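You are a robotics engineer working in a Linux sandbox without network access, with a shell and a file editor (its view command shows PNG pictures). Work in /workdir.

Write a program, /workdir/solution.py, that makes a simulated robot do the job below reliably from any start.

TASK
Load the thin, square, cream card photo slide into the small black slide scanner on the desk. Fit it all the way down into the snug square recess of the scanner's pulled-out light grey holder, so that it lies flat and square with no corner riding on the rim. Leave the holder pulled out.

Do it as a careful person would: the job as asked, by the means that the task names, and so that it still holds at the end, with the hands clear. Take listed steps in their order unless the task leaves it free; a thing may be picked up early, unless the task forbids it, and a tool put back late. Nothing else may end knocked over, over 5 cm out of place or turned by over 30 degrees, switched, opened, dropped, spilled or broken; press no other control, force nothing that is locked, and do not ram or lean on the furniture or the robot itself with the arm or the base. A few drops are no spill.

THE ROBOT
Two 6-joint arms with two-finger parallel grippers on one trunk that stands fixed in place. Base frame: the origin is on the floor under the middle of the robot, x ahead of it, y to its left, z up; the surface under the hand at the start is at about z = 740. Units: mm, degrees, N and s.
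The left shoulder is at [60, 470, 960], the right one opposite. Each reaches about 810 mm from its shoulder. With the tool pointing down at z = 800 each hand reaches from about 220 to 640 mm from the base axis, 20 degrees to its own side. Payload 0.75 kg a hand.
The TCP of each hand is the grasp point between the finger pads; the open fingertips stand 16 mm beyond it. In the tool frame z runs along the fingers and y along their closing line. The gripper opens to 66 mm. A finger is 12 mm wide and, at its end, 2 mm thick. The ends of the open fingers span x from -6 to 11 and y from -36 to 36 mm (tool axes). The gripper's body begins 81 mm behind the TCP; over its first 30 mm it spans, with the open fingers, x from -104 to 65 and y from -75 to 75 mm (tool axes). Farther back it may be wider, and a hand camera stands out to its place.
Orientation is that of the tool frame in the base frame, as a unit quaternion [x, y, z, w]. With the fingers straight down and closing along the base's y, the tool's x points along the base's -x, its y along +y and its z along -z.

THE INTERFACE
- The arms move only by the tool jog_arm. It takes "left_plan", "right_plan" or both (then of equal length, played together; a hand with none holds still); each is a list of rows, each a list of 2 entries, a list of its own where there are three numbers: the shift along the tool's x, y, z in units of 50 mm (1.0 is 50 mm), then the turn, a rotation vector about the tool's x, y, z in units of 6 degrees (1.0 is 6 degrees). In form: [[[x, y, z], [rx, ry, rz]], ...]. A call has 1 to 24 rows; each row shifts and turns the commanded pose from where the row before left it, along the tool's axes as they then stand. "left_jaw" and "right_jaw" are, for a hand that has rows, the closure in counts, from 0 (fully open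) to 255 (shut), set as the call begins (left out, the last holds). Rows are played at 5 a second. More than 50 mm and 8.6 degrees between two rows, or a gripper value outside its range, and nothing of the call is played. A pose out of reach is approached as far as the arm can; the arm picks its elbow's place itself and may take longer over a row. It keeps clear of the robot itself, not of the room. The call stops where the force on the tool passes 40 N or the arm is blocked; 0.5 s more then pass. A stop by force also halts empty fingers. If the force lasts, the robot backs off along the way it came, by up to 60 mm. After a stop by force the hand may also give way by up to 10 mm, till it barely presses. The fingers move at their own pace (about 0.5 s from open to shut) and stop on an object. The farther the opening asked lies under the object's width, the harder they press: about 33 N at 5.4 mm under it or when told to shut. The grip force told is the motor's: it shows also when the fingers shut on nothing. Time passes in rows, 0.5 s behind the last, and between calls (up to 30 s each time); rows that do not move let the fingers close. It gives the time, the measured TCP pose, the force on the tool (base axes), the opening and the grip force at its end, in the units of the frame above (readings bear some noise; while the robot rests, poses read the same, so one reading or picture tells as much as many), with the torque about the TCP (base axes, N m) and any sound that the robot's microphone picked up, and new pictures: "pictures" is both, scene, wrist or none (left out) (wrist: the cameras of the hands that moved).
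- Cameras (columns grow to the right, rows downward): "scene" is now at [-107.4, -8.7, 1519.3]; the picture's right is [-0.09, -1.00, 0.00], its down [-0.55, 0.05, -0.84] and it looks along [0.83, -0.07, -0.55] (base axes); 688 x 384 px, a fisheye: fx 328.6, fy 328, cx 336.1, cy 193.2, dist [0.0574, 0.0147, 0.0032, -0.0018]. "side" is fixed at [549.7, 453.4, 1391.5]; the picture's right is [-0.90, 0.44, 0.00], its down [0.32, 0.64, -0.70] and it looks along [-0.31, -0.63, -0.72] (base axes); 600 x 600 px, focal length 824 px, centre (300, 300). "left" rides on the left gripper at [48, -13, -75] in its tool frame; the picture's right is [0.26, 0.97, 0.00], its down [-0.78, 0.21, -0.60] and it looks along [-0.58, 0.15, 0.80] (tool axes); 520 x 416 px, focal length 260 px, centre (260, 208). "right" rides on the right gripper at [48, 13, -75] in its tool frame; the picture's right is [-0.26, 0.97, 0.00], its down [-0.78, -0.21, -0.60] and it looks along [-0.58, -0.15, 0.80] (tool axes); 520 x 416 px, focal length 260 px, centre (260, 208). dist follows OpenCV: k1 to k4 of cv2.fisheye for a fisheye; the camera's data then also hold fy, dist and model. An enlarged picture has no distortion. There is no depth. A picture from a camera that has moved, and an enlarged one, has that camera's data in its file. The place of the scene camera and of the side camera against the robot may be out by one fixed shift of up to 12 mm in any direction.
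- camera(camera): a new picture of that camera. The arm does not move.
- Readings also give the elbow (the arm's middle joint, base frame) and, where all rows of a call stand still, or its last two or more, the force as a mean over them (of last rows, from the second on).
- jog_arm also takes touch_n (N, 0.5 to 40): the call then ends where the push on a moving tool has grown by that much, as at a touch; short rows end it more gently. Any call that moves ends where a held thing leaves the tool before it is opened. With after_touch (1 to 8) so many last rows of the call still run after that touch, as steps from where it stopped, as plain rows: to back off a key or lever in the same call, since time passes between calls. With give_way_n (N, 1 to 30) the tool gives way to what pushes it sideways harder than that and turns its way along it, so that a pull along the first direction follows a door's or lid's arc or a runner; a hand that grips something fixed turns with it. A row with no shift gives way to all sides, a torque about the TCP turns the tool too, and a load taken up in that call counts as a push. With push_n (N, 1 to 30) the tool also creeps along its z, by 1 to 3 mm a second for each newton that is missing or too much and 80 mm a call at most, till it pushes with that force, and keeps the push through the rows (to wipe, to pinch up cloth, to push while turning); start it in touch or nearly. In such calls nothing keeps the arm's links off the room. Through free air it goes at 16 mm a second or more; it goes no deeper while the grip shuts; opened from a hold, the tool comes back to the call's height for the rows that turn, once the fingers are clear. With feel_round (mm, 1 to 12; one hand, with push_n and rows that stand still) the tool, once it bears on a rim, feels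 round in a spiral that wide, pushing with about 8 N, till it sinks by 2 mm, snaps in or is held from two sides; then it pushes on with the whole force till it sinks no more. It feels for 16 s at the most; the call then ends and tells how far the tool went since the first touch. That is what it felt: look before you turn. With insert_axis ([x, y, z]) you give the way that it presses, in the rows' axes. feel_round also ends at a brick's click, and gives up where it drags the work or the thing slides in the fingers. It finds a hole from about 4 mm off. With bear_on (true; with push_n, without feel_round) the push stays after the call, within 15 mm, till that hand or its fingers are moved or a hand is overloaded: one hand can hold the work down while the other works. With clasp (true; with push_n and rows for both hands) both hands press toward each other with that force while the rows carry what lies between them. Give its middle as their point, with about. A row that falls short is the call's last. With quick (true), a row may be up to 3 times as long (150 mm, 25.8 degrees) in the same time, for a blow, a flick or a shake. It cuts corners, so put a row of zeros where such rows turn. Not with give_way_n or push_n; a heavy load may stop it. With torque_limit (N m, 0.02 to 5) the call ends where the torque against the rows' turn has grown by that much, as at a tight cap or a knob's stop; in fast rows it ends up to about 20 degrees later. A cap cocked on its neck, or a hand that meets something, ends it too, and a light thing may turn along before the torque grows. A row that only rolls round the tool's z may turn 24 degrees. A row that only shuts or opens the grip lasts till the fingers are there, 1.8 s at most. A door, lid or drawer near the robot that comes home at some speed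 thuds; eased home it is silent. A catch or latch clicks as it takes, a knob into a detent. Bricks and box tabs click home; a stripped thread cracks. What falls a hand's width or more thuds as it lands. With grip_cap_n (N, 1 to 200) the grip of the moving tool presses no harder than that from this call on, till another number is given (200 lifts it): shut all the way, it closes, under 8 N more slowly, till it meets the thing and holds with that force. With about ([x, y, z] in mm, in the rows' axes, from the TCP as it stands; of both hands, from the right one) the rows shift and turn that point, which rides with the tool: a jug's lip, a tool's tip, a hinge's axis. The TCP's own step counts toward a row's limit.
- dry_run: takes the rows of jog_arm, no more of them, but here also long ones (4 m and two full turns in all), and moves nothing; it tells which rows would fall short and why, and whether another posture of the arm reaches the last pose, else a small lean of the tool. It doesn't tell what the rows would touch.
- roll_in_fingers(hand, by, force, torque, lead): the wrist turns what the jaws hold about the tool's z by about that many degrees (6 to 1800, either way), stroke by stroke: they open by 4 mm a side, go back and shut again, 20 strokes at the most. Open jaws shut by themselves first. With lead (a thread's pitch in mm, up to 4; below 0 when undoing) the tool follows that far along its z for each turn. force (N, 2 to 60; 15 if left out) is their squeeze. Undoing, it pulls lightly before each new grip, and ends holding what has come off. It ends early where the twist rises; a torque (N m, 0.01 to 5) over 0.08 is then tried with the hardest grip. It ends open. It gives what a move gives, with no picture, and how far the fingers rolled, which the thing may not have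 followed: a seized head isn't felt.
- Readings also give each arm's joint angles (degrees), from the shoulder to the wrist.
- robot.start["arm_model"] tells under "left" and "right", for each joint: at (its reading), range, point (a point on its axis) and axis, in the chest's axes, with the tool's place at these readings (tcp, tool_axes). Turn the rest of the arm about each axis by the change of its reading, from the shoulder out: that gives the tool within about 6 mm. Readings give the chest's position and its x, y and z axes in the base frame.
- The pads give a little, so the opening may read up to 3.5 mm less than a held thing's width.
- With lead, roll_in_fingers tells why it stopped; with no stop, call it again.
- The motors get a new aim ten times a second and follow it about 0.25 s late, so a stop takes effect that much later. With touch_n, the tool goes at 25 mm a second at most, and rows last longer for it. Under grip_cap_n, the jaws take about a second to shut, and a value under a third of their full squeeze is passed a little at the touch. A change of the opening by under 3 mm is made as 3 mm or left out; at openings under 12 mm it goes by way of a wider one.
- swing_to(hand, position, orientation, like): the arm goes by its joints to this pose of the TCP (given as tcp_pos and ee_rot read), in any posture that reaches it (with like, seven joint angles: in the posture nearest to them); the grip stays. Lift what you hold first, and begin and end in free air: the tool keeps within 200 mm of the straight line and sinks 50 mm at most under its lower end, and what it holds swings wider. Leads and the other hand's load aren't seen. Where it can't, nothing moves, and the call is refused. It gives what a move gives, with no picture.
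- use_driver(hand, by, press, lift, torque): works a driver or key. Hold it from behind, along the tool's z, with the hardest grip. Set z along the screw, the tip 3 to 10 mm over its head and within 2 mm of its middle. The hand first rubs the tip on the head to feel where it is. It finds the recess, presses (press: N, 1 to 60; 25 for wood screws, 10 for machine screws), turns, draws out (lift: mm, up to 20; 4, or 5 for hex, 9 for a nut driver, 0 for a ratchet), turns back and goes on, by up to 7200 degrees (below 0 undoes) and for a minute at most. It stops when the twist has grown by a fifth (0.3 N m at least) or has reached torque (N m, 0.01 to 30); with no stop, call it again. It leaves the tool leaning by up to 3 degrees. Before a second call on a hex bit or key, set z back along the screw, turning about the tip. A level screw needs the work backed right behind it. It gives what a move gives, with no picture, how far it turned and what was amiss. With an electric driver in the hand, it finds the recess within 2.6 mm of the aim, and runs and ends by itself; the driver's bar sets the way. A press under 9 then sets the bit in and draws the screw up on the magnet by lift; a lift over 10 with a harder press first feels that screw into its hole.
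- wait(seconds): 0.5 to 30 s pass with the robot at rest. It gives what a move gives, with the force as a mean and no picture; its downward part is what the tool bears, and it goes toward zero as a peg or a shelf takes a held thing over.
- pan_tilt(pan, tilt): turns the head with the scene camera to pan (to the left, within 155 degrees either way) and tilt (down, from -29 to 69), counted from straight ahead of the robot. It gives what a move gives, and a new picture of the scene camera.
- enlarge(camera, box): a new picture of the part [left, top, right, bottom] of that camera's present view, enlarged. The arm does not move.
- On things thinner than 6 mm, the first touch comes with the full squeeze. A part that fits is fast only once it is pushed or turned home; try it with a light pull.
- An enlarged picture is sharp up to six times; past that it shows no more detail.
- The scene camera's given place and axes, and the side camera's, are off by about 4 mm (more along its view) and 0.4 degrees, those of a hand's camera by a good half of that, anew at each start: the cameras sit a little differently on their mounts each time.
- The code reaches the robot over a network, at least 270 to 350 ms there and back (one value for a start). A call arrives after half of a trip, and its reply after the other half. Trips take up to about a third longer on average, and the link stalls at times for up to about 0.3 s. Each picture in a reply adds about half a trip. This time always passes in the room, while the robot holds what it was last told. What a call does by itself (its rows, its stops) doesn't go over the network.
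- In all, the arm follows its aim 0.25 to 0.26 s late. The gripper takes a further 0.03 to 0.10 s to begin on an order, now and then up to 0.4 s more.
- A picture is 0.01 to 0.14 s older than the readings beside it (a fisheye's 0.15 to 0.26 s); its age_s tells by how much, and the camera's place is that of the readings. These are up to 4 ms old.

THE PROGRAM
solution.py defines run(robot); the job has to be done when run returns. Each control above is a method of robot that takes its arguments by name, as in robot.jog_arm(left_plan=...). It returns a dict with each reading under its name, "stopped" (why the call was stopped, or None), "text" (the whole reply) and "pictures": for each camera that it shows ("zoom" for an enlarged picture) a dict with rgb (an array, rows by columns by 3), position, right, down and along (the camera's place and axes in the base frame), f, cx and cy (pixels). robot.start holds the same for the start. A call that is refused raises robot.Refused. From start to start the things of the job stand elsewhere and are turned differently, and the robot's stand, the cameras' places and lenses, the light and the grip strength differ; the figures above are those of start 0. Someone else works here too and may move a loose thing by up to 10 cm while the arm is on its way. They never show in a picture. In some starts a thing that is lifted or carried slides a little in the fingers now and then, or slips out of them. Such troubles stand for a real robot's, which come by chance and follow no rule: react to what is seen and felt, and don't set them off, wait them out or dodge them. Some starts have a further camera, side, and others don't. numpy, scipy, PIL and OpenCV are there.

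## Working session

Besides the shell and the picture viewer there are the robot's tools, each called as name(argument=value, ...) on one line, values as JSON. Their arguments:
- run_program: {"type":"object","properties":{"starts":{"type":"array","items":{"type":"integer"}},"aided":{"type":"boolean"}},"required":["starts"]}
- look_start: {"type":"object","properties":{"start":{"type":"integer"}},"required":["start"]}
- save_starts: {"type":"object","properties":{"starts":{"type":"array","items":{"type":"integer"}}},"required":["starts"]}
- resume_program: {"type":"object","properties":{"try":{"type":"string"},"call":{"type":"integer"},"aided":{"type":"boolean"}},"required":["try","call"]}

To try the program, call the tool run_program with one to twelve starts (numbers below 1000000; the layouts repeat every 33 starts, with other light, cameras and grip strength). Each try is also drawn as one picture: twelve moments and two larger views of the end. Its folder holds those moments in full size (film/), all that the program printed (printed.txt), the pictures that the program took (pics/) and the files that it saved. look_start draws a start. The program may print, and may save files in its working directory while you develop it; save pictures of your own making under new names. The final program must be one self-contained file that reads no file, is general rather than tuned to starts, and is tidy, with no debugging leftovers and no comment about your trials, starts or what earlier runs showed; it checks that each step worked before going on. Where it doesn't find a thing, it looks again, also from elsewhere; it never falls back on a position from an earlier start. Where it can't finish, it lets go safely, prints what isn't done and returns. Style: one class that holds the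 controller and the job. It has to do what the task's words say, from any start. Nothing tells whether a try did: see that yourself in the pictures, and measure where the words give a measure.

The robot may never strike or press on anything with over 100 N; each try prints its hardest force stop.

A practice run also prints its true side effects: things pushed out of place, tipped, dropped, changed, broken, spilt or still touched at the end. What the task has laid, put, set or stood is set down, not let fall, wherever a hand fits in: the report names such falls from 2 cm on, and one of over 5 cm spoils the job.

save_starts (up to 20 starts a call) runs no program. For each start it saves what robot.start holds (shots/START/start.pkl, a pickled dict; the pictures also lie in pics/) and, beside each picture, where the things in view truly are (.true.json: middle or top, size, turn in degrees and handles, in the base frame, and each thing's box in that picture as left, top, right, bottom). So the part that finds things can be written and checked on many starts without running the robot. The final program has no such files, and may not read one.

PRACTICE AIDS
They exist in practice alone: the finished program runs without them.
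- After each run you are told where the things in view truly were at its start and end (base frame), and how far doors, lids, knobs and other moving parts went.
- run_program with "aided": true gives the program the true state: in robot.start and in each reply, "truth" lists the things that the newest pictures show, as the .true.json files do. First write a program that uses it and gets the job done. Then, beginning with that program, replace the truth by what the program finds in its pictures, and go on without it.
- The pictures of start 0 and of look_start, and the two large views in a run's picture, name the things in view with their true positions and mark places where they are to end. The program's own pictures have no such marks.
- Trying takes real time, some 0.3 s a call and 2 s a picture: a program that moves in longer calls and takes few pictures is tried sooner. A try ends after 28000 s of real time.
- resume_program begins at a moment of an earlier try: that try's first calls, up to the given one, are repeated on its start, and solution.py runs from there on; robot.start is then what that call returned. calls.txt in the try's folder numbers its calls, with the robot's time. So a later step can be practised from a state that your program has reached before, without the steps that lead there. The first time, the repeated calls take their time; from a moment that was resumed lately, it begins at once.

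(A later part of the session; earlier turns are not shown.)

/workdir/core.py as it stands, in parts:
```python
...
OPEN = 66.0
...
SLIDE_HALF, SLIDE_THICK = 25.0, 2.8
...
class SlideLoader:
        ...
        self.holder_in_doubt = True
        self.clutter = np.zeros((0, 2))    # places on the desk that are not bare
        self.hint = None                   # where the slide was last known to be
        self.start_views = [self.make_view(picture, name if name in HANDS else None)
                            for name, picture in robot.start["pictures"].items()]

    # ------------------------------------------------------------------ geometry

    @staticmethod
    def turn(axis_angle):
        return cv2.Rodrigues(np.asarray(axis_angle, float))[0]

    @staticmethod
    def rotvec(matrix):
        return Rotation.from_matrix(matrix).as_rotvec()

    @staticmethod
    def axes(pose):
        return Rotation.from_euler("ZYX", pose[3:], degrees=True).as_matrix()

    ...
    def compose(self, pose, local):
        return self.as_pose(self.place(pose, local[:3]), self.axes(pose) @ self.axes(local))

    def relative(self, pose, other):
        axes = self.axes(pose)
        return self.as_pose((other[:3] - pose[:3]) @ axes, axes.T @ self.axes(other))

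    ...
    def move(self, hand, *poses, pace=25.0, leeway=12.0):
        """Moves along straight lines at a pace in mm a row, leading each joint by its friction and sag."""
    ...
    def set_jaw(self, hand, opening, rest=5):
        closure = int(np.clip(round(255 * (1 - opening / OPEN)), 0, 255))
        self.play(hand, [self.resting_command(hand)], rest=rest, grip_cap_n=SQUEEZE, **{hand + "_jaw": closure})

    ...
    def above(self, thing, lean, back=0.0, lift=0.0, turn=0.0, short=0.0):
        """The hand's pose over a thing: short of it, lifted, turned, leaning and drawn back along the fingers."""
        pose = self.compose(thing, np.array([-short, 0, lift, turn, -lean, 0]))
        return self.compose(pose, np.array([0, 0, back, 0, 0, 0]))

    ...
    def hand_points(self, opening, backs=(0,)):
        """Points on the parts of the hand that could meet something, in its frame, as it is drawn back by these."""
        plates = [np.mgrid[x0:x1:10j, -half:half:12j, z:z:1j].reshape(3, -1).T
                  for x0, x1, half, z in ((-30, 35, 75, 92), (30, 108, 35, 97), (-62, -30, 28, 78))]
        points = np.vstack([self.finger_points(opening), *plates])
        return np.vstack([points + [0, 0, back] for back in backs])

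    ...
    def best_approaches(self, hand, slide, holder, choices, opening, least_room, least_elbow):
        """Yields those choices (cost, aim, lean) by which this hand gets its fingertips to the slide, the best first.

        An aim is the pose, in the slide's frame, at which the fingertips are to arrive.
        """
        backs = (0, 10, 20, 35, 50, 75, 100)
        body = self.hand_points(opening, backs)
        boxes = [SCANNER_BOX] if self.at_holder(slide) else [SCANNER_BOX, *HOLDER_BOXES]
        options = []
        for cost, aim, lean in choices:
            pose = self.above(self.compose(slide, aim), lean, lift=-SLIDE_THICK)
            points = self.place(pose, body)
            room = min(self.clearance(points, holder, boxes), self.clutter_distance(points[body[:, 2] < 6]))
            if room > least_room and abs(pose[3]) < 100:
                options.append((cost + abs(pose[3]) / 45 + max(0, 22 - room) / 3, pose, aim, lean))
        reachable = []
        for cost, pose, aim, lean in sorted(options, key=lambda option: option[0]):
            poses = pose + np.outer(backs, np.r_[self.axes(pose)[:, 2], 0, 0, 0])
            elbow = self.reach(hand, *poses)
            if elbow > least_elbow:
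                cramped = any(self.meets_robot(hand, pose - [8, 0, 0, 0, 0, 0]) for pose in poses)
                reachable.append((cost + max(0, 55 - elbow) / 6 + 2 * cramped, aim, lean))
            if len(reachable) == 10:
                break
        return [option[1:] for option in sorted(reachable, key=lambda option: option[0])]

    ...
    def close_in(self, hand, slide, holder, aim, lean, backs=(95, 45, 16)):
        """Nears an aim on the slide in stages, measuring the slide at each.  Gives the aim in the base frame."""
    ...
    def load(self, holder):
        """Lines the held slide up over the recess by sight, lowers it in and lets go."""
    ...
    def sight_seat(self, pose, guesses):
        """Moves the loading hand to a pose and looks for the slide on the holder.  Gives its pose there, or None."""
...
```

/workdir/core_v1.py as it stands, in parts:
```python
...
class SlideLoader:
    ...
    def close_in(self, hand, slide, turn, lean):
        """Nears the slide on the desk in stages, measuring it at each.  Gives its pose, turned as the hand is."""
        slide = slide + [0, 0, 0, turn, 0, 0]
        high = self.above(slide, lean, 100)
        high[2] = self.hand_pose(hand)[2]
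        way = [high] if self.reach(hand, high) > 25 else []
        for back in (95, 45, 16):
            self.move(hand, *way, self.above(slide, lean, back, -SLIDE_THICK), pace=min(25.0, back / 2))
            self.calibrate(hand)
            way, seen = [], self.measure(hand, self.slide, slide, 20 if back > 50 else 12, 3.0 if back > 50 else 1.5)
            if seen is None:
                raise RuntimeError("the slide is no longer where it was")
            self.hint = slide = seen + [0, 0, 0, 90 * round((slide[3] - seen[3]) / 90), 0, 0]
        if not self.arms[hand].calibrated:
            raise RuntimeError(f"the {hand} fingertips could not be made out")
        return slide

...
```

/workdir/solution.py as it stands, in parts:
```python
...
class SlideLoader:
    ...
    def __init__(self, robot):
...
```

```bash
cd /workdir && sed -n 800,1200p core.py; cat dev.py; cat build.sh sumr.sh tr.sh
```

```text
            if lean is None:
                return False
            self.holder_pose = holder
            self.move(hand, self.stand_off(hand, self.above(holder, lean, back), 35), pace=15.0)
            self.calibrate(hand)
            holder = self.measure(hand, self.holder, holder, 15, 3.0)
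        if holder is None:
            return False
        self.loader, self.lean = hand, self.plan_loading(hand, holder, 38) or lean
        self.holder_pose, self.holder_skew, self.holder_in_doubt = holder, self.arms[hand].skew, False
        if self.holder_out is None or np.abs(self.relative(self.holder_out, holder)[[1, 3]]).max() > 10:
            self.holder_out = holder
        return True

    def choose_hand(self, slide):
        """The hand that is to deal with the slide, and its yaw and lean for that as far as they can be planned yet."""
        hands = sorted(HANDS, key=lambda hand: self.stretch(hand, slide))
        ways = [(self.loader, [self.lean], 46)] + [(hand, LEANS, 33) for hand in hands]
        for hand, plan in chain(((hand, self.plan_grasp(hand, slide, self.holder_pose, *way)) for hand, *way in ways),
                                ((hand, self.plan_drag(hand, slide, self.holder_pose)) for hand in hands)):
            if plan:
                return hand, self.compose(slide, plan[0])[3], plan[1]
        return hands[0], 0.0, 8.0

    def visit_slide(self, guess):
        """Looks at a place from above.  Gives the hand, and the slide and the holder as it sees them, or None."""
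        guess = guess * [1, 1, 0, 1, 0, 0] + [0, 0, DESK_Z + SLIDE_THICK, 0, 0, 0]
        hand, yaw, lean = self.choose_hand(guess)
        pose = self.vantage(hand, guess, yaw, lean)
        if pose is None:
            return None
        self.travel(hand, pose)
        self.calibrate(hand)
        view = self.wide_view(hand)
        holder = next((pose for _, pose in self.spot(view, self.holder, self.holder_pose, 60)
                       if abs(self.wrap(pose[3] - self.holder_pose[3])) < 15), None)
        searches = []
        if holder is not None:
            self.hide_holder(view, holder)
            below = self.compose(holder * [1, 1, 1, 1, 0, 0], np.array([-25, 0, SLIDE_THICK - TRAY_HEIGHT, 0, 0, 0]))
            searches.append((below, 60, 5.0, 45))
        for search in [(pose, 15, 5.0) for _, pose in self.spot(view, self.slide, guess, 150)[:2]] + searches:
            self.note_clutter(view, search[0])
            slide = self.measure(hand, self.slide, *search, below=holder)
            if slide is not None:
                return hand, slide, self.holder_pose if holder is None else self.beside(view, holder, slide)
        return None

    def beside(self, view, holder, slide):
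        """The holder's pose from a view, put right for the hand's skew as now known and for the slide's height."""
        in_hand = (np.array([view.position, holder[:3]]) - view.pose[:3]) @ self.axes(view.pose)
        camera, middle = self.place(self.hand_pose(view.hand), in_hand)
        drop = slide[2] - SLIDE_THICK + TRAY_HEIGHT - camera[2]
        return np.r_[camera + (middle - camera) * drop / (middle[2] - camera[2]), holder[3], 0, 0]

    def find_slide(self):
        """Looks for the slide where it was last known to be, then all over the desk, then under the holder."""
        hints = [] if self.hint is None else [self.hint]
        below = [self.compose(self.holder_pose, np.array([x, y, 0, 0, 0, 0.0])) for x, y in ((-5, -28), (-5, 28), (-55, 0))]
        for guess in chain(hints, self.candidates(self.slide, with_start=not hints), below):
            seen = self.visit_slide(guess)
            if seen:
                return seen
        raise RuntimeError("the slide was not found")

    # ------------------------------------------------------------------ handling

    def close_in(self, hand, slide, holder, aim, lean, backs=(95, 45, 16)):
        """Nears an aim on the slide in stages, measuring the slide at each.  Gives the aim in the base frame."""
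        beside = self.relative(slide, holder)
        high = self.above(self.compose(slide, aim), lean, 100)
        high[2] = self.hand_pose(hand)[2]
        way = [high] if self.reach(hand, high) > 25 else []
        for back in backs:
            self.move(hand, *way, self.above(self.compose(slide, aim), lean, back, -SLIDE_THICK), pace=min(25.0, back / 2))
            self.calibrate(hand)
            doubts = (20, 3.0) if back == backs[0] else (12, 1.5)
            way, seen = [], self.measure(hand, self.slide, slide, *doubts, below=self.compose(slide, beside))
            if seen is not None:
                self.hint = slide = seen + [0, 0, 0, 90 * round((slide[3] - seen[3]) / 90), 0, 0]
            elif back == backs[0] or self.now[hand + "_grip_width"] > SLIDE_HALF:     # shut fingers may hide it
                raise RuntimeError("the slide is no longer where it was")
        return self.compose(slide, aim)

    def pick(self, hand, slide, lean):
        """Sets the fingertips down on the desk beside the slide, pinches its edges and lifts it."""
        if not self.arms[hand].calibrated:
            raise RuntimeError(f"the {hand} fingertips could not be made out")
        self.touch_down(hand, self.above(slide, lean, lift=-1.0), 6.0)
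        self.arms[hand].bare_spot = slide
        self.pinch(hand, slide)

    def pinch(self, hand, slide):
        self.arms[hand].held = self.relative(self.hand_pose(hand), slide) * [1, 0, 1, 1, 1, 1]
        self.set_jaw(hand, 0, rest=7)
        if not self.grips_slide(hand):
            raise RuntimeError("the fingers did not close on the slide's edges")
        self.move(hand, self.hand_pose(hand) + [0, 0, 8, 0, 0, 0], pace=5.0)
        self.check_grip(hand)

    def check_grip(self, hand, view=None):
        """Makes sure that the slide is in the fingers and measures how it sits there."""
        arm = self.arms[hand]
        if not self.grips_slide(hand):
            raise RuntimeError("the slide has slipped out of the fingers")
        view = view or self.close_up(hand, self.footprint(self.slide, self.compose(self.hand_pose(hand), arm.held), 10))
        result = self.locate(view, self.slide, self.compose(view.pose, arm.held), 12, 6.0)
        if result is None:
            raise RuntimeError("the slide cannot be made out in the fingers")
        arm.held = self.relative(view.pose, result.pose)
        self.hide(view, self.footprint(self.slide, result.pose, 2.5))

    def holding(self, hand, target):
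        """The hand's pose that puts the held slide square on a target pose."""
        held = self.arms[hand].held
        square = self.compose(held, np.array([0, 0, 0, -90.0 * round(held[3] / 90), 0, 0]))
        return self.compose(target, self.relative(square, np.zeros(6)))

    def carry(self, hand, end, holder):
        """Carries the slide low over the desk to a pose of the hand, round the scanner if that is in the way."""
        start = self.hand_pose(hand)
        start[2] = max(start[2], end[2])
        body = np.vstack([self.hand_points(2 * SLIDE_HALF), self.footprint(self.slide, self.arms[hand].held, 0)])
        for detour in (0, 40, -40, 80, -80, 120):
            middle = (start + end) / 2 - np.r_[self.axes(holder)[:, 0] * detour, 0, 0, 0]
            middle[2] = start[2]
            path = np.vstack([np.linspace(start, middle, 8), np.linspace(middle, end, 8)[1:]])
            rooms = [([self.clearance(self.place(pose, body), holder, boxes) for pose in path], wanted)
                     for boxes, wanted in (([SCANNER_BOX], 15), (HOLDER_BOXES, 2))]
            if all(min(room) >= min(wanted, room[0] - 1, room[-1] - 1) for room, wanted in rooms) and self.reach(hand, *path[5::3]):
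                return self.move(hand, start, middle, end, pace=16.0)
        raise RuntimeError("there is no clear way for the slide")

    def set_down(self, hand, spot, holder):
        """Lays the held slide on a spot of the desk."""
        self.carry(hand, self.holding(hand, spot + [0, 0, 20, 0, 0, 0]), holder)
        self.check_grip(hand)
        self.touch_down(hand, self.holding(hand, spot + [0, 0, 2, 0, 0, 0]), 20.0)
        self.let_go(hand)

    def let_go(self, hand):
        """Opens the fingers by no more than fits into the recess, lifts them off and only then opens them fully."""
        arm = self.arms[hand]
        self.hint = self.compose(self.hand_pose(hand), arm.held)
        self.set_jaw(hand, max(2 * SLIDE_HALF, self.now[hand + "_grip_width"]) + 3.5)
        arm.held = None
        self.lift_off(hand)

    def lift_off(self, hand):
        self.move(hand, self.hand_pose(hand) + [0, 0, 22, 0, 0, 0], pace=5.0)
        self.set_jaw(hand, OPEN)

    def drag(self, hand, slide, holder, aim, lean, shift):
        """Rests the shut fingertips on the slide's mount and draws it over the desk by a shift."""
        self.set_jaw(hand, 0, rest=7)
        spot = self.close_in(hand, slide, holder, aim, lean, backs=(100, 55))
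        self.move(hand, self.above(spot, lean, back=10), pace=10.0)
        self.touch_down(hand, self.above(spot, lean, lift=1.5), 6.0)
        pressed = self.hand_pose(hand) - [0, 0, 7, 0, 0, 0]
        self.hint = self.hint + shift
        self.move(hand, pressed, pressed + shift, pace=4.0, leeway=25.0)
        self.lift_off(hand)

    def over_recess(self, height, short=0.0):
        """The pose of a slide whose lower face is at a height over the middle of the holder, or short of that."""
        return self.compose(self.holder_pose, np.array([-short, 0, height + SLIDE_THICK, 0, 0, 0]))

    def sight_recess(self, hand, slack):
        """Measures the slide in the fingers and the holder below it in one view.  Gives the one in the other's frame."""
        slide = self.compose(self.hand_pose(hand), self.arms[hand].held)
        view = self.close_up(hand, np.vstack([self.footprint(self.slide, slide, 6),
                                              self.footprint(self.holder, self.holder_pose, 6)]))
        self.check_grip(hand, view)
        result = self.locate(view, self.holder, self.holder_pose, slack, 0.7, least_seen=0.12)
        if result is None:
            self.holder_in_doubt = True
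            raise RuntimeError("the holder is not where it was")
        self.holder_pose = self.level(view, result.pose)
        return self.relative(self.holder_pose, self.compose(view.pose, self.arms[hand].held))

    def load(self, holder):
        """Lines the held slide up over the recess by sight, lowers it in and lets go."""
        hand = self.loader
        self.arms[hand].skew = self.holder_skew
        self.carry(hand, self.stand_off(hand, self.holding(hand, self.over_recess(TAB_Z + 7)), 45), holder)
        self.sight_recess(hand, 20)
        self.move(hand, self.holding(hand, self.over_recess(TAB_Z + 4)), pace=8.0)
        self.sight_recess(hand, 6)
        for attempt in range(8):
            self.move(hand, self.holding(hand, self.over_recess(FLOOR_Z + 1.0)), pace=3.0)
            off = self.sight_recess(hand, 4)
            limit = np.array([2.2, 2.0, RIM_Z + SLIDE_THICK - 1.2, 2.0]) + 0.15 * attempt
            if np.all(np.abs([*off[:3], self.wrap(off[3], 90)]) < limit):
                return self.let_go(hand)
            self.move(hand, self.holding(hand, self.over_recess(RIM_Z + 3)), pace=4.0)
        raise RuntimeError("the slide could not be lined up with the recess")

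    def sight_seat(self, pose, guesses):
        """Moves the loading hand to a pose and looks for the slide on the holder.  Gives its pose there, or None."""
        self.move(self.loader, pose, pace=15.0)
        view = self.close_up(self.loader, self.footprint(self.holder, self.holder_pose, 25))
        slide = next(filter(None, (self.locate(view, self.slide, *guess) for guess in guesses)), None)
        if slide is None or self.relative(self.holder_pose, slide.pose)[2] < -6:
            return None
        self.hide(view, self.footprint(self.slide, slide.pose, 1.5))
        holder = self.locate(view, self.holder, self.holder_pose, 15, 0.7, least_seen=0.15)
        if holder is None:
            self.holder_in_doubt = True
            raise RuntimeError("the holder is not where it was")
        self.holder_pose = self.level(view, holder.pose)
        seat = self.relative(holder.pose, slide.pose)
        self.hint = self.compose(self.holder_pose, seat)
        return self.compose(seat, np.array([0, 0, 0, -90.0 * round(seat[3] / 90), 0, 0]))

    def inspect(self):
        """The slide's pose in the holder's frame if it lies on the holder, else None."""
        hand = self.loader
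        self.arms[hand].skew = self.holder_skew
        pose = self.stand_off(hand, self.above(self.holder_pose, self.lean, 40), 30)
        if np.linalg.norm(self.hand_pose(hand)[:3] - pose[:3]) > 60:
            self.travel(hand, self.above(self.holder_pose, self.lean + 3, back=150, short=25))
        return self.sight_seat(pose, [(self.over_recess(FLOOR_Z), 12, 3.0), (self.over_recess(RIM_Z, 10), 35, 8.0, 45),
                                      (self.over_recess(TAB_Z, 50), 35, 8.0, 45)])

    def is_seated(self, seat):
        corners = np.abs(self.footprint(self.slide, seat, 0)[:, :2])
        return (np.all(corners < RECESS + [0.0, 1.0]) and seat[2] < FLOOR_Z + SLIDE_THICK + 1.8
                and np.all(np.abs(seat[3:]) < [4.0, 3.5, 2.5]))

    def take_off(self, seat):
        """Takes a slide that lies askew on the holder and lays it on the desk."""
        hand = self.loader
        opening = np.interp(np.abs(seat[:2]).max(), [3.0, 10.0], [2 * SLIDE_HALF + 3.5, 2 * SLIDE_HALF + 9])
        plan = self.plan_grasp(hand, self.compose(self.holder_pose, seat), self.holder_pose,
                               self.lean + np.arange(0, 25, 6), 26, opening)
        if plan is None:
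            raise RuntimeError("the slide cannot be pinched where it lies on the holder")
        aim, lean = plan
        spot = self.plan_staging(hand, self.holder_pose, self.holder_pose, lean)
        self.set_jaw(hand, opening)
        for back in (25, 10):
            slide = self.compose(self.compose(self.holder_pose, seat), aim)
            seat = self.sight_seat(self.above(slide, lean, back), [(slide, 8, 3.0)])
            if seat is None:
                raise RuntimeError("the slide is no longer where it was")
            seat = self.compose(seat, np.array([0, 0, 0, 90.0 * round((self.relative(self.holder_pose, slide)[3] - aim[3] - seat[3]) / 90), 0, 0]))
        slide = self.compose(self.compose(self.holder_pose, seat), aim)
        higher = np.clip(-self.axes(slide)[2, 0] * -150, -10, 10)
        self.move(hand, self.above(slide, lean, lift=-SLIDE_THICK - 0.5, short=-higher), pace=3.0)
        self.arms[hand].bare_spot = spot
        self.pinch(hand, slide)
        self.move(hand, self.hand_pose(hand) + [0, 0, 6, 0, 0, 0], pace=5.0)
        self.set_down(hand, spot, self.holder_pose)

    def pull_out(self, distance):
        """Draws the holder back out by its tab."""
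        hand = self.loader
        grip, drawn = (self.above(self.holder_pose, self.lean, short=57 + more) for more in (0, distance))
        if not self.reach(hand, grip, drawn):
            raise RuntimeError("the holder's tab is out of reach")
        self.move(hand, grip + [0, 0, 30, 0, 0, 0], grip, pace=8.0)
        self.set_jaw(hand, 0, rest=7)
        self.move(hand, self.hand_pose(hand) + drawn - grip, pace=3.0)
        self.set_jaw(hand, OPEN)
        self.lift_off(hand)

    # ------------------------------------------------------------------ the job

    def fetch(self):
        """Finds the slide and loads it or, where that cannot be done in one go, brings it to a better place."""
        hand, slide, holder = self.find_slide()
        self.hint = slide
        if self.at_holder(slide):
            return None
        plan = self.plan_grasp(hand, slide, holder, [self.lean], 38) if hand == self.loader else None
        if plan:
            self.pick(hand, self.close_in(hand, slide, holder, *plan), self.lean)
            return self.load(holder)
        plan = self.plan_grasp(hand, slide, holder, LEANS, 28)
        if plan:
            spot = self.plan_staging(hand, slide, holder, plan[1])
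            slide = self.close_in(hand, slide, holder, *plan)
            self.pick(hand, slide, plan[1])
            return self.set_down(hand, np.r_[spot[:2], slide[2], spot[3:]], holder)
        plan = self.plan_drag(hand, slide, holder)
        if plan is None:
            raise RuntimeError("the fingers cannot get at the slide")
        return self.drag(hand, slide, holder, *plan)

    def step(self):
        """Takes the job one step on from what is seen now; tells whether it is done."""
        if self.holder_in_doubt:
            self.find_holder()
        seat = self.inspect() if self.hint is not None and self.at_holder(self.hint) else None
        pushed_in = self.relative(self.holder_out, self.holder_pose)[0]
        if pushed_in > 6:
            self.pull_out(pushed_in)
        elif seat is None:
            self.fetch()
        elif not self.is_seated(seat):
            self.take_off(seat)
        else:
            return True
        return False

    def free_hand(self, hand):
        """Gets a hand empty, open and out of the way.  A slide that it still holds is laid down."""
        arm = self.arms[hand]
        if arm.held is not None and self.grips_slide(hand):
            spot, arm.bare_spot = arm.bare_spot, None
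            if spot is None:
                self.touch_down(hand, self.hand_pose(hand), 60.0)
            else:
                self.set_down(hand, spot, self.holder_pose)
        if arm.held is not None:
            self.let_go(hand)
        self.park(hand)
        if self.now[hand + "_grip_width"] < OPEN - 2:
            self.set_jaw(hand, OPEN)

    def withdraw(self):
        for hand in sorted(HANDS, key=lambda hand: self.arms[hand].parked):
            self.free_hand(hand)
        return True

    def attempt(self, action):
        """Runs an action and tells whether it came to a good end.  After trouble the hands are first withdrawn."""
        try:
            self.troubled = self.troubled and not self.withdraw()
            return action()
        except (RuntimeError, ValueError, cv2.error, self.robot.Refused) as trouble:
            print("Trouble:", trouble)
            self.troubled = True
            return False

    def work(self):
        done = any(self.attempt(self.step) for _ in range(MOST_STEPS))
        clear = any(self.attempt(self.withdraw) for _ in range(4))
        print("The slide lies in the recess." if done else "Not done: the slide is not seated in the pulled-out holder.")
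        if not clear:
            print("Not done: the hands could not be withdrawn.")


def run(robot):
    SlideLoader(robot).work()


import pickle, traceback
np.set_printoptions(precision=1, suppress=True, linewidth=200)
class Dev(SlideLoader):
    log = []; lines = []
    def say(self, *a):
        self.lines.append(f"{self.now['clock']:6.1f} " + ' '.join(str(x) for x in a))
    def truth(self):
        for t in self.now.get('truth', []):
            if t['name'] == 'beach slide': return (t['centre'], t['yaw'], t['tilt'], t['foot_top_z'])
    def keep(self, v, tag):
        import inspect
        v.entry = dict(kind='view', tag=tag + ' ' + '<'.join(f.function for f in inspect.stack()[2:5] if f.function not in ('measure',)), fits=[], calls=[],
                       view=SimpleNamespace(**{k: (x.copy() if hasattr(x, 'copy') else x) for k, x in vars(v).items() if k != 'channels'}), truth=self.now.get('truth'))
        v.entry['view'].hidden = v.hidden; v.index = len(self.log)
        self.log.append(v.entry); return v
    def close_up(self, hand, points): return self.keep(super().close_up(hand, points), hand[0])
    def wide_view(self, hand): return self.keep(super().wide_view(hand), hand[0] + ' wide')
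    def locate(self, view, thing, guess, slack, tilt, twist=15, **k):
        hidden = view.hidden.copy(); cam = (view.position.copy(), view.axes.copy()); k['twist'] = twist
        r = super().locate(view, thing, guess, slack, tilt, **k)
        if hasattr(view, 'entry'):
            view.entry['calls'].append(dict(name=thing.name, guess=guess.copy(), slack=slack, tilt=tilt, k=k, hidden=np.packbits(hidden), cam=cam, pose=None if r is None else r.pose.copy()))
            if r: view.entry['fits'].append((r.edges, r.good))
        self.say(f" [{getattr(view,'index','')}] locate", thing.name, None if r is None else f"{r.pose} d{r.pose-guess} seen {r.seen:.2f} sup {r.support:.2f} {r.colour:.2f} hand {self.relative(r.pose, view.pose)}")
        return r
    def spot(self, view, thing, middle, radius):
        r = super().spot(view, thing, middle, radius)
        self.say(f" [{getattr(view,'index','')}] spot", thing.name, view.hand, [f"{s:.2f} {p[:4]}" for s, p in r]); return r
    def level(self, view, pose):
        r = super().level(view, pose); self.lines[-1] += f' skew {np.degrees(self.rotvec(self.arms[view.hand].skew))[:2]}'; return r
    def calibrate(self, hand):
        was = self.arms[hand].calibrated; super().calibrate(hand)
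        if not was: self.say('calibrate', hand, self.arms[hand].calibrated, self.arms[hand].mount)
    def move(self, hand, *poses, **k):
        super().move(hand, *poses, **k)
        self.say('move', hand[0], poses[-1], 'err', self.hand_pose(hand) - poses[-1], 'elbow %.0f' % self.now[hand + '_joint angles'][3])
    def play(self, hand, targets, rest=2, **o):
        try: super().play(hand, targets, rest, **o)
        finally:
            extra = [l for l in self.now['text'].split('\n') if not l.startswith(('left_', 'right_', 'chest', 'head', 'clock')) and 'allow a turn' not in l]
            if extra: self.say('TEXT', len(targets), extra, [k for k in self.now if not k.startswith(('left_', 'right_', 'chest', 'head', 'clock'))])
    def swing(self, hand, pose):
        super().swing(hand, pose); self.say('swing', hand[0], pose, self.now['stopped'] or '')
    def touch_down(self, hand, pose, deepest):
        super().touch_down(hand, pose, deepest); self.say('touch', self.hand_pose(hand) - pose, self.now.get(hand + '_mean force'))
    def set_jaw(self, hand, opening, **k):
        super().set_jaw(hand, opening, **k); self.say('jaw', opening, self.now[hand + '_grip_width'], self.now[hand + '_gripper_force'], self.truth())
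    def plan_grasp(self, hand, *a):
        r = super().plan_grasp(hand, *a); self.say('plan_grasp', hand, len(a[2]), a[3:], r); return r
    def sight_recess(self, hand, slack):
        r = super().sight_recess(hand, slack); self.say('OFF', r, 'F', self.now.get(hand + '_mean force'), self.truth()); return r
    def sight_seat(self, *a):
        r = super().sight_seat(*a); self.say('SEAT', r, 'pushed %.1f' % self.relative(self.holder_out, self.holder_pose)[0], self.truth()); return r
    def plan_drag(self, hand, *a):
        r = super().plan_drag(hand, *a); self.say('plan_drag', hand, r); return r
    def check_grip(self, hand, *a):
        super().check_grip(hand, *a); self.say('HELD', self.arms[hand].held)
    def attempt(self, action):
        def logged():
            try: return action()
            except Exception as e:
                self.say('TROUBLE', repr(e)[:150], [f.name for f in traceback.extract_tb(e.__traceback__)][1:], self.truth()); raise
        return super().attempt(logged)
    def free_hand(self, hand):
        try: super().free_hand(hand)
        except Exception as e:
            self.say('TROUBLE in free_hand', repr(e)[:150], [f.name for f in traceback.extract_tb(e.__traceback__)][1:], self.truth()); raise
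    def drag(self, *a): self.say('DRAG', a[0], *a[3:]); super().drag(*a)
    def take_off(self, *a): self.say('TAKEOFF', *a); super().take_off(*a)
    def pull_out(self, *a): self.say('PULL', *a); super().pull_out(*a)
    def set_down(self, hand, spot, holder): self.say('SETDOWN', hand, spot); super().set_down(hand, spot, holder)
EXPERIMENT

def run(robot):
    d = Dev(robot)
    try: d.work()
    except Exception: d.say(traceback.format_exc()); print(traceback.format_exc()[-300:])
    pickle.dump(d.log, open('log.pkl', 'wb')); open('trace.txt', 'w').write('\n'.join(d.lines) + '\n')
#!/bin/bash
cd /workdir
python3 - "$1" <<'P'
import sys
e=open(sys.argv[1]).read() if sys.argv[1] else ''
open('solution.py','w').write(open('core.py').read()+open('dev.py').read().replace('EXPERIMENT\n',e))
P
#!/bin/bash
# sumr.sh NNN : events of each run of a batch
for d in runs/$1_start*; do echo "== $d"; grep -E 'TROUBLE|DRAG|TAKEOFF|PULL|SEAT|SETDOWN|Traceback' $d/trace.txt | sed -E "s/ +/ /g; s/\[ /[/g; s/\.0([],)])/\1/g; s/RuntimeError//; s/'//g; s/the commanded pose is now the measured one//" | cut -c1-${2:-200} | head -${3:-14}; done
#!/bin/bash
# tr.sh run pattern
grep -E "$2" runs/$1/trace.txt | sed -E 's/ +/ /g; s/\[ /[/g; s/\.0([],)])/\1/g; s/ d\[[^]]*\]//' | cut -c1-${3:-170}
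```

```bash
cd /workdir && ls runs | tail -8; ./tr.sh 025_start5 '.' 230 | head -90
```

```text
024_start20
024_start3
025_start14
025_start16
025_start17
025_start27
025_start29
025_start5
 0.0 [] spot holder None ['0.89 [497.6 53.2 764.6 -0.4]', '0.65 [814.5 -288.7 765.6 -88.8]', '0.52 [822.2 -253.9 765.5 73.1]']
 0.0 [] spot holder right []
 0.0 [] spot holder left ['0.46 [563.1 155.1 769.1 162.4]', '0.44 [598.5 146.3 763.8 9.7]', '0.40 [627.8 151.8 766.3 13.5]']
 0.0 [] spot holder None []
 4.1 swing r [340. -376.1 990. 0. 0. 0. ] 
 5.7 swing l [433.8 53.6 907.9 -0.4 -15. 0. ] 
 5.7 calibrate left True [48. -14.6 -76.2]
 5.7 [1] spot holder left ['0.71 [473.9 49.2 757.9 4.1]']
 5.7 [2] locate holder [473.7 49.3 757.8 4. -0.7 -2.5] seen 0.82 sup 1.00 1.00 hand [-40.6 5.2 143. -5. -12.9 3.3] skew [2.4 0.8]
 10.1 move l [419.9 52.4 835.3 4. -12. 0. ] err [1.4 -1. 0.4 -0.1 -0. -0. ] elbow 70
 10.1 [3] locate holder [474.7 59.1 758.4 4.7 0.9 -0.2] seen 1.00 sup 0.99 1.00 hand [-55.2 -3.2 76.8 -0.8 -12.9 0. ] skew [2.7 -0.1]
 12.6 move l [434. 56.1 793.5 4.7 -12. -0. ] err [-0.1 1.5 -0.4 -0.1 -0. 0.3] elbow 70
 12.6 [4] locate holder [478.3 58.7 760.6 4.9 0.3 0.2] seen 0.93 sup 0.96 1.00 hand [-44.3 2.7 32.7 -0.3 -12.3 -0.2] skew [2.5 -0.4]
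 12.6 [] spot slide None ['0.64 [429.8 -2.6 742. 84. ]', '0.53 [700.1 258.6 740.2 -150.1]']
 12.6 [] spot slide right ['0.91 [417.4 2.3 750.1 79.9]']
 12.6 [] spot slide left ['0.81 [408.4 -8.9 742.2 87.2]']
 12.6 [] spot slide None ['0.49 [401.8 -6.3 742.4 83. ]']
 12.6 plan_grasp left 1 (46,) None
 12.6 plan_grasp left 9 (33,) None
 12.6 plan_grasp right 9 (33,) None
 12.6 plan_drag left (array([-10.3, 11.1, 0. , -79.9, 0. , 0. ]), 10, array([-30., -52., 0., 0., 0., 0.]))
 21.5 swing l [389.2 2.3 900. 0. -10. 0. ] 
 21.5 [5] spot holder left ['0.91 [470.7 60.5 758.6 3.7]']
 21.5 [5] spot slide left ['0.90 [405.6 -1. 741.5 86.9]']
 21.5 [6] locate slide [405.7 -0.9 741.1 86.9 -0. 1.6] seen 1.00 sup 1.00 1.00 hand [5.9 21.4 150.5 -86.9 -11.1 0.7] skew [2.4 -1.9]
 21.5 plan_grasp left 1 (38,) None
 21.5 plan_grasp left 9 (28,) None
 21.5 plan_drag left (array([0.2, 11. , 0. , -86.9, 0. , 0. ]), 10, array([-30., -52., 0., 0., 0., 0.]))
 21.5 DRAG left [0.2 11. 0. -86.9 0. 0. ] 10 [-30. -52. 0. 0. 0. 0.]
 27.4 jaw 0 27.3 0.1 ([413, -6, 741], -97, 0, [740, 743])
 29.5 move l [381.9 -0.3 837.3 0. -10. 0. ] err [0.4 -0.5 -0.5 0.1 -0.1 0.2] elbow 58
 29.5 [7] locate slide [410.8 -0.1 741.6 87.4 -0.4 -0.3] seen 0.93 sup 1.00 1.00 hand [-1.4 28. 95.4 -87.2 -9.6 -0.3] skew [2. -1.7]
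 31.8 move l [389.7 -0.3 792.8 0.5 -10. 0. ] err [0.4 -0.4 0.8 -0.2 0.1 0.1] elbow 58
 31.8 [8] locate slide [411.1 -0.8 741.9 87.8 0.1 -0.3] seen 0.64 sup 0.99 0.97 hand [-0.7 20.8 52. -87.4 -9.5 0.1] skew [2.1 -1.4]
 34.6 move l [398. -0. 751.7 0.9 -10. -0. ] err [1.9 -1.9 3.6 -0. -0.7 -0.5] elbow 58
 36.9 move l [399.8 -0. 739.3 0.9 -10. -0. ] err [0.1 -0.5 1.1 -0. -0.3 -0.1] elbow 57
 38.4 touch [0.3 -0.7 -2.9 -0. -0.3 -0.1] [-13.43, 18.33, 9.52]
 40.9 TEXT 18 ['stops so far: 1, the hardest at 40 N', 'stopped in row 9 (left hand): the force on the tool passed its limit at 40 N (the readings are from after the stop); the commanded pose is now the measured one'] ['stopped', 
 40.9 TROUBLE RuntimeError('stopped in row 9 (left hand): the force on the tool passed its limit at 40 N (the readings are from after the stop); the commanded pose ['step', 'fetch', 'drag', 'drag', 'move', 'move', 'play', 'play'] 
 44.2 TEXT 10 ['stops so far: 1, the hardest at 40 N'] ['stopped', 'text', "left joints allow a turn about the tool's z of", 'stops so far', 'truth', 'pictures']
 46.5 swing l [340. 375.9 990. 0. 0. 0. ] 
 48.5 TEXT 1 ['stops so far: 1, the hardest at 40 N'] ['stopped', 'text', "left joints allow a turn about the tool's z of", 'stops so far', 'truth', 'pictures']
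 48.5 jaw 66.0 66.1 0.1 ([458, 61, 741], -89, 0, [740, 743])
 48.5 plan_grasp left 1 (46,) (array([0., 0., 0., 180., 0., 0.]), 12)
 50.8 swing l [382.1 -18.6 900. -92.2 -12. 0. ] 
 50.8 [9] spot holder left []
 50.8 [9] spot slide left []
 53.8 swing l [340. 375.9 990. 0. 0. 0. ] 
 55.6 [] spot slide None []
 55.6 [] spot slide None []
 55.6 [] spot slide None []
 60.0 swing l [300. 120. 940. 0. 22. 0.] 
 60.0 [10] spot slide left []
 62.7 swing l [300. 280. 940. 0. 22. 0.] 
 62.7 [11] spot slide left []
 65.5 swing l [300. 440. 940. 0. 22. 0.] 
 65.5 [12] spot slide left []
 68.1 swing l [340. 375.9 990. 0. 0. 0. ] 
 70.5 swing r [300. -20. 940. 0. 22. 0.] 
 70.5 [13] spot slide right []
 73.9 swing r [300. -180. 940. 0. 22. 0.] 
 73.9 [14] spot slide right []
 76.4 swing r [300. -340. 940. 0. 22. 0.] 
 76.4 [15] spot slide right []
 78.7 swing r [340. -376.1 990. 0. 0. 0. ] 
 80.5 swing l [320. 120. 940. 0. -0. 0.] 
 80.5 [16] spot slide left []
 83.0 swing l [320. 280. 940. 0. -0. 0.] 
 83.0 [17] spot slide left []
 86.0 swing l [320. 440. 940. 0. -0. 0.] 
 86.0 [18] spot slide left []
 88.4 swing l [340. 375.9 990. 0. 0. 0. ] 
 90.5 swing r [320. -20. 940. 0. -0. 0.] 
 90.5 [19] spot slide right []
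 93.5 swing r [320. -180. 940. 0. -0. 0.] 
 93.5 [20] spot slide right []
 96.0 swing r [320. -340. 940. 0. -0. 0.] 
 96.0 [21] spot slide right []
 98.5 swing r [340. -376.1 990. 0. 0. 0. ] 
 100.5 swing l [450. 120. 940. 0. -8. 0.] 
 100.5 [22] spot slide left []
 103.1 swing l [450. 280. 940. 0. -8. 0.] 
 103.1 [23] spot slide left []
 105.6 swing l [450. 440. 940. 0. -8. 0.] 
 105.6 [24] spot slide left []
 108.0 swing l [340. 375.9 990. 0. 0. 0. ] 
 109.7 swing r [450. -180. 940. 0. -8. 0.] 
 109.7 [25] spot slide right []
 112.4 swing r [450. -340. 940. 0. -8. 0.] 
 112.4 [26] spot slide right []
```

```bash
cd /workdir && ls runs/025_start5 runs/025_start5/film; python3 - <<'E'
import pickle
L=pickle.load(open('runs/025_start5/log.pkl','rb'))
for i,e in enumerate(L[:12]):
    t=[(x['centre'],x['yaw']) for x in (e['truth'] or []) if x['name']=='beach slide']
    print(i,e['tag'],t)
E
sed -n 1,60p runs/025_start5/calls.txt | cut -c1-200; cat runs/025_start5/printed.txt | head -30
```

```text
runs/025_start5:
calls.txt
film
film.png
log.pkl
pics
printed.txt
solution.py
trace.txt

runs/025_start5/film:
00_0s.png
01_54s.png
02_112s.png
03_180s.png
04_287s.png
05_417s.png
06_581s.png
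07_708s.png
08_859s.png
09_962s.png
10_1184s.png
11_1359s.png
0 l calibrate<calibrate<visit_holder [([413.0, -6.0, 741.0], -97.0)]
1 l wide visit_holder<find_holder<step [([413.0, -6.0, 741.0], -97.0)]
2 l visit_holder<find_holder [([413.0, -6.0, 741.0], -97.0)]
3 l visit_holder<find_holder [([413.0, -6.0, 741.0], -97.0)]
4 l visit_holder<find_holder [([413.0, -6.0, 741.0], -97.0)]
5 l wide visit_slide<find_slide<fetch [([413.0, -6.0, 741.0], -97.0)]
6 l visit_slide<find_slide [([413.0, -6.0, 741.0], -97.0)]
7 l close_in<drag [([413.0, -6.0, 741.0], -97.0)]
8 l close_in<drag [([413.0, -6.0, 741.0], -97.0)]
9 l wide visit_slide<find_slide<fetch [([458.0, 61.0, 741.0], -89.0)]
10 l wide survey<candidates<find_slide [([458.0, 61.0, 741.0], -89.0)]
11 l wide survey<candidates<find_slide [([458.0, 61.0, 741.0], -89.0)]
1 4.1 s swing_to
2 5.7 s swing_to
3 6.0 s enlarge
4 6.7 s camera
5 7.5 s enlarge
6 10.1 s jog_arm
7 10.4 s enlarge
8 12.6 s jog_arm
9 12.9 s enlarge
10 20.1 s jog_arm
11 21.5 s swing_to
12 21.9 s camera
13 22.8 s enlarge
14 27.4 s jog_arm
15 29.5 s jog_arm
16 29.8 s enlarge
17 31.8 s jog_arm
18 32.2 s enlarge
19 34.6 s jog_arm
20 36.9 s jog_arm
21 38.4 s jog_arm
22 40.9 s jog_arm
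23 44.2 s jog_arm
24 46.5 s swing_to
25 48.5 s jog_arm
26 50.8 s swing_to
27 51.1 s camera
28 53.8 s swing_to
29 55.6 s pan_tilt
30 56.1 s enlarge
31 56.6 s enlarge
32 60.0 s swing_to
33 60.3 s camera
34 62.7 s swing_to
35 63.0 s camera
36 65.5 s swing_to
37 65.9 s camera
38 68.1 s swing_to
39 70.5 s swing_to
40 70.9 s camera
41 73.9 s swing_to
42 74.2 s camera
43 76.4 s swing_to
44 76.7 s camera
45 78.7 s swing_to
46 80.5 s swing_to
47 80.8 s camera
48 83.0 s swing_to
49 83.4 s camera
50 86.0 s swing_to
51 86.4 s camera
52 88.4 s swing_to
53 90.5 s swing_to
54 90.8 s camera
55 93.5 s swing_to
56 93.8 s camera
57 96.0 s swing_to
58 96.3 s camera
59 98.5 s swing_to
60 100.5 s swing_to
Trouble: stopped in row 9 (left hand): the force on the tool passed its limit at 40 N (the readings are from after the stop); the commanded pose is now the measured one
Trouble: the slide is no longer where it was
Trouble: the fingers cannot get at the slide
Trouble: the slide was not found
Trouble: the fingers cannot get at the slide
Trouble: the slide is no longer where it was
Trouble: the fingers cannot get at the slide
Trouble: the slide is no longer where it was
Trouble: the slide is no longer where it was
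Trouble: the fingers cannot get at the slide
Trouble: the fingers cannot get at the slide
Trouble: the slide is no longer where it was
Trouble: the fingers cannot get at the slide
Not done: the slide is not seated in the pulled-out holder.
```

```bash
cd /workdir && ./tr.sh 025_start5 'locate|DRAG|TROUBLE|plan_drag' 200 | sed -n 8,50p
```

```text
 29.5 [7] locate slide [410.8 -0.1 741.6 87.4 -0.4 -0.3] seen 0.93 sup 1.00 1.00 hand [-1.4 28. 95.4 -87.2 -9.6 -0.3] skew [2. -1.7]
 31.8 [8] locate slide [411.1 -0.8 741.9 87.8 0.1 -0.3] seen 0.64 sup 0.99 0.97 hand [-0.7 20.8 52. -87.4 -9.5 0.1] skew [2.1 -1.4]
 40.9 TROUBLE RuntimeError('stopped in row 9 (left hand): the force on the tool passed its limit at 40 N (the readings are from after the stop); the commanded pose ['step', 'fetch', 'drag', 'drag', 'm
 112.4 plan_drag left None
 112.4 plan_drag right (array([1. , -11.1, 0. , 75.1, 0. , 0. ]), 41, array([10.4, -59.1, 0. , 0. , 0. , 0. ]))
 120.5 [29] locate slide None
 120.5 plan_drag left (array([0.4, 11. , 0. , -84.9, 0. , 0. ]), 34, array([-10.4, 59.1, 0. , 0. , 0. , 0. ]))
 129.7 [31] locate slide [471.3 63.7 750.9 96.8 -1.8 1.2] seen 0.49 sup 0.94 0.84 hand [138.6 12. 138.9 -177.1 -34.8 0.2] skew [0.4 -2.8]
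 129.7 plan_drag left (array([16.1, 16.3, 0. , -136.8, 0. , 0. ]), 41, array([-10.4, 59.1, 0. , 0. , 0. , 0. ]))
 129.7 DRAG left [16.1 16.3 0. -136.8 0. 0. ] 41 [-10.4 59.1 0. 0. 0. 0. ]
 139.1 [32] locate slide None
 139.1 TROUBLE RuntimeError('the slide is no longer where it was') ['step', 'fetch', 'drag', 'drag', 'close_in'] ([458, 61, 741], -89, 0, [740, 743])
 147.7 plan_drag left None
 147.7 plan_drag right None
 153.9 [34] locate slide None
 218.0 plan_drag left None
 218.0 plan_drag right (array([1. , -11.1, 0. , 75.1, 0. , 0. ]), 41, array([10.4, -59.1, 0. , 0. , 0. , 0. ]))
 226.2 [53] locate slide None
 226.2 plan_drag left (array([0.4, 11. , 0. , -84.9, 0. , 0. ]), 34, array([-10.4, 59.1, 0. , 0. , 0. , 0. ]))
 234.4 [55] locate slide [474.8 57.9 754.6 96.6 -0.8 -0. ] seen 0.46 sup 0.96 0.88 hand [141.4 10.8 138.7 -175.9 -34. -1. ] skew [-0.4 -2.8]
 234.4 plan_drag left None
 234.4 TROUBLE RuntimeError('the fingers cannot get at the slide') ['step', 'fetch'] ([458, 61, 741], -89, 0, [740, 743])
 240.2 plan_drag left None
 240.2 plan_drag right None
 246.0 [57] locate slide None
 279.3 plan_drag left None
 279.3 plan_drag right None
 316.9 plan_drag left None
 316.9 plan_drag right (array([1. , -11.1, 0. , 75.1, 0. , 0. ]), 41, array([10.4, -59.1, 0. , 0. , 0. , 0. ]))
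 323.7 [77] locate slide None
 323.7 plan_drag left (array([0.4, 11. , 0. , -84.9, 0. , 0. ]), 34, array([-10.4, 59.1, 0. , 0. , 0. , 0. ]))
 331.8 [79] locate slide None
 331.8 plan_drag left None
 331.8 plan_drag right None
 339.5 [81] locate slide None
 339.5 TROUBLE RuntimeError('the slide was not found') ['step', 'fetch', 'find_slide'] ([458, 61, 741], -89, 0, [740, 743])
 343.0 plan_drag left None
 343.0 plan_drag right None
 348.2 [83] locate slide None
 381.2 [92] locate slide [490.6 -1.3 743.7 5.3 -1.1 0. ] seen 0.22 sup 0.79 1.00 hand [29.4 304.1 153.3 -82.9 -11.4 -1.6] skew [-0.5 -1.7]
 381.2 plan_drag left None
 381.2 TROUBLE RuntimeError('the fingers cannot get at the slide') ['step', 'fetch'] ([458, 61, 741], -89, 0, [740, 743])
 386.2 plan_drag right (array([3.3, -12.7, 0. , 34.7, 0. , 0. ]), 34, array([-10.4, -59.1, 0. , 0. , 0. , 0. ]))
```

```bash
cd /workdir && cp core.py core_v2.py && python3 - <<'E'
s=open('core.py').read()
def rep(a,b,n=1):
    global s
    assert s.count(a)==n,(a,s.count(a))
    s=s.replace(a,b)
rep('''        backs = (0, 10, 20, 35, 50, 75, 100)
        body = self.hand_points(opening, backs)
''','''        backs = (0, 10, 20, 35, 45, 70, 100)
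        body = np.vstack([self.hand_points(opening, backs[:4]), self.hand_points(OPEN, backs[4:])])
''')
rep('''        """Yields those choices (cost, aim, lean) by which''','''        """Those choices (cost, aim, lean) by which''')
rep('''        An aim is the pose, in the slide's frame, at which the fingertips are to arrive.
''','''        An aim is the pose, in the slide's frame, at which the fingertips are to arrive.  The fingers
        are fully open up to the last stretch, and then have the given opening.
''')
rep('''            if seen is not None:
                self.hint = slide = seen + [0, 0, 0, 90 * round((slide[3] - seen[3]) / 90), 0, 0]
            elif back == backs[0] or self.now[hand + "_grip_width"] > SLIDE_HALF:     # shut fingers may hide it
                raise RuntimeError("the slide is no longer where it was")
''','''            if seen is None:
                raise RuntimeError("the slide is no longer where it was")
            self.hint = slide = self.squared(seen, slide[3])
''')
rep('''        self.set_jaw(hand, 0, rest=7)
        spot = self.close_in(hand, slide, holder, aim, lean, backs=(100, 55))
        self.move(hand, self.above(spot, lean, back=10), pace=10.0)
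''','''        spot = self.close_in(hand, slide, holder, aim, lean, backs=(95, 45))
        self.set_jaw(hand, 0, rest=7)
        self.move(hand, self.above(spot, lean, back=10), pace=10.0)
''')
rep('''    @staticmethod
    def rounded_box(''','''    def squared(self, slide, yaw=0.0):
        """The slide's pose with its frame turned by the quarter turns that bring it nearest to a yaw."""
        return self.compose(slide, np.array([0, 0, 0, 90.0 * round((yaw - slide[3]) / 90), 0, 0]))

    @staticmethod
    def rounded_box(''')
rep('''        held = self.arms[hand].held
        square = self.compose(held, np.array([0, 0, 0, -90.0 * round(held[3] / 90), 0, 0]))
        return self.compose(target, self.relative(square, np.zeros(6)))
''','''        return self.compose(target, self.relative(self.squared(self.arms[hand].held), np.zeros(6)))
''')
rep('''        return self.compose(seat, np.array([0, 0, 0, -90.0 * round(seat[3] / 90), 0, 0]))
''','''        return self.squared(seat)
''')
rep('''        for back in (25, 10):
            slide = self.compose(self.compose(self.holder_pose, seat), aim)
            seat = self.sight_seat(self.above(slide, lean, back), [(slide, 8, 3.0)])
            if seat is None:
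                raise RuntimeError("the slide is no longer where it was")
            seat = self.compose(seat, np.array([0, 0, 0, 90.0 * round((self.relative(self.holder_pose, slide)[3] - aim[3] - seat[3]) / 90), 0, 0]))
        slide = self.compose(self.compose(self.holder_pose, seat), aim)
        higher = np.clip(-self.axes(slide)[2, 0] * -150, -10, 10)
        self.move(hand, self.above(slide, lean, lift=-SLIDE_THICK - 0.5, short=-higher), pace=3.0)
''','''        slide = self.compose(self.compose(self.holder_pose, seat), aim)
        for back in (25, 10):
            seat = self.sight_seat(self.above(slide, lean, back), [(slide, 8, 3.0)])
            if seat is None:
                raise RuntimeError("the slide is no longer where it was")
            slide = self.squared(self.compose(self.holder_pose, seat), slide[3])
        downhill = np.clip(-150 * self.axes(slide)[2, 0], -10, 10)      # a tilted slide is pinched nearer its high end
        self.move(hand, self.above(slide, lean, lift=-SLIDE_THICK - 0.5, short=downhill), pace=3.0)
''')
open('core.py','w').write(s)
E
python3 - <<'E'
import json,glob,numpy as np
for s in range(33):
    T=json.load(open(glob.glob(f'/workdir/shots/{s}/pics/*scene*.true.json')[0]))
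    if s==0: print(T)
E
```

```text
{'time_s': 0.0, 'things': [{'name': 'beach slide', 'centre': [343.0, -118.0, 741.0], 'size': [50.0, 50.0, 3.0], 'yaw': 150.0, 'tilt': 0, 'foot_top_z': [740.0, 743.0], 'box': [348, 331, 374, 352]}, {'name': 'slide scanner holder well', 'top': [480.0, 100.0, 762.0], 'size': [58.0, 64.0], 'yaw': -90.0}, {'name': 'slide scanner power button', 'centre': [570.0, 130.0, 851.0], 'handles': [[570.0, 130.0, 855.0]], 'moves': 'slides', 'axis': [0.0, 0.0, -1.0], 'now': -0.0, 'shut_open': [0.0, 3.0]}, {'name': 'slide scanner scan button', 'centre': [570.0, 70.0, 851.0], 'handles': [[570.0, 70.0, 855.0]], 'moves': 'slides', 'axis': [0.0, 0.0, -1.0], 'now': -0.0, 'shut_open': [0.0, 3.0]}, {'name': 'slide scanner holder', 'centre': [462.0, 100.0, 764.0], 'handles': [[417.0, 100.0, 766.0]], 'moves': 'slides', 'axis': [-1.0, 0.0, 0.0], 'now': 85.0, 'shut_open': [0.0, 85.0], 'box': [265, 289, 291, 323]}, {'name': 'wireless memory key', 'centre': [430.0, 218.0, 747.0], 'size': [24.0, 46.0, 14.0], 'yaw': -90.0, 'tilt': 0, 'foot_top_z': [740.0, 754.0], 'box': [232, 311, 243, 327]}, {'name': 'slide scanner', 'centre': [575.0, 100.0, 795.0], 'size': [110.0, 110.0, 110.0], 'yaw': -90.0, 'tilt': 0, 'foot_top_z': [740.0, 850.0], 'box': [257, 243, 299, 296]}]}
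```

```bash
cd /workdir && python3 - <<'E'
import pickle
st=pickle.load(open('shots/5/start.pkl','rb'))
am=st['arm_model']
import numpy as np
def py(x):
    if isinstance(x,dict): return {k:py(v) for k,v in x.items()}
    if isinstance(x,(list,tuple)): return [py(v) for v in x]
    if isinstance(x,np.ndarray): return x.tolist()
    return x
open('exp_resume.py','w').write('''    def __init__(self, robot):
        if 'arm_model' not in robot.start: robot.start['arm_model'] = %r
        super().__init__(robot)
''' % py(am))
E
./build.sh exp_resume.py && python3 -c "import ast;ast.parse(open('/workdir/solution.py').read())" && echo ok
```

```text
ok
```

resume_program(try="025_start5", call=25, aided=true)

```text
start 5: the program ran to its end; ended at 1567 s after 904 calls; force stops 1, the hardest at 40 N; side effects: none; picture: runs/026_start5/film.png
truly, at the start (base frame, mm): beach slide middle [413.0, -6.0, 741.0], turned -97.0 degrees; slide scanner holder well top [480.0, 50.0, 762.0], turned -90.0 degrees; slide scanner scan button middle [570.0, 20.0, 851.0], slid to -0.0 (shut 0.0, open 3.0); slide scanner power button middle [570.0, 80.0, 851.0], slid to -0.0 (shut 0.0, open 3.0); slide scanner holder middle [462.0, 50.0, 764.0], slid to 85.0 (shut 0.0, open 85.0); slide scanner middle [575.0, 50.0, 795.0], turned -90.0 degrees; wireless memory key middle [500.0, 250.0, 747.0], turned -90.0 degrees
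truly, at the end (base frame, mm): beach slide middle [458.0, 61.0, 741.0], turned -89.0 degrees; slide scanner holder well top [480.0, 50.0, 762.0], turned -90.0 degrees; wireless memory key middle [500.0, 250.0, 747.0], turned -90.0 degrees; slide scanner power button middle [570.0, 80.0, 851.0], slid to -0.0 (shut 0.0, open 3.0); slide scanner holder middle [462.0, 50.0, 764.0], slid to 85.0 (shut 0.0, open 85.0); slide scanner scan button middle [570.0, 20.0, 851.0], slid to -0.0 (shut 0.0, open 3.0); slide scanner middle [575.0, 50.0, 795.0], turned -90.0 degrees
truly, parts that move: slide scanner scan button slides from 0 (shut) to 3 (open) mm: -0 at the start, -0 to -0 on the way, -0 at the end; slide scanner power button slides from 0 (shut) to 3 (open) mm: -0 at the start, -0 to -0 on the way, -0 at the end; slide scanner holder slides from 0 (shut) to 85 (open) mm: 85 at the start, 85 to 85 on the way, 85 at the end
Trouble: the slide is no longer where it was
Trouble: the fingers cannot get at the slide
Trouble: the slide is no longer where it was
Trouble: the fingers cannot get at the slide
Trouble: the slide is no longer where it was
Trouble: the slide is no longer where it was
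Trouble: the fingers cannot get at the slide
Trouble: the slide is no longer where it was
Trouble: the fingers cannot get at the slide
Trouble: the slide is no longer where it was
Trouble: the slide is no longer where it was
Not done: the slide is not seated in the pulled-out holder.
```

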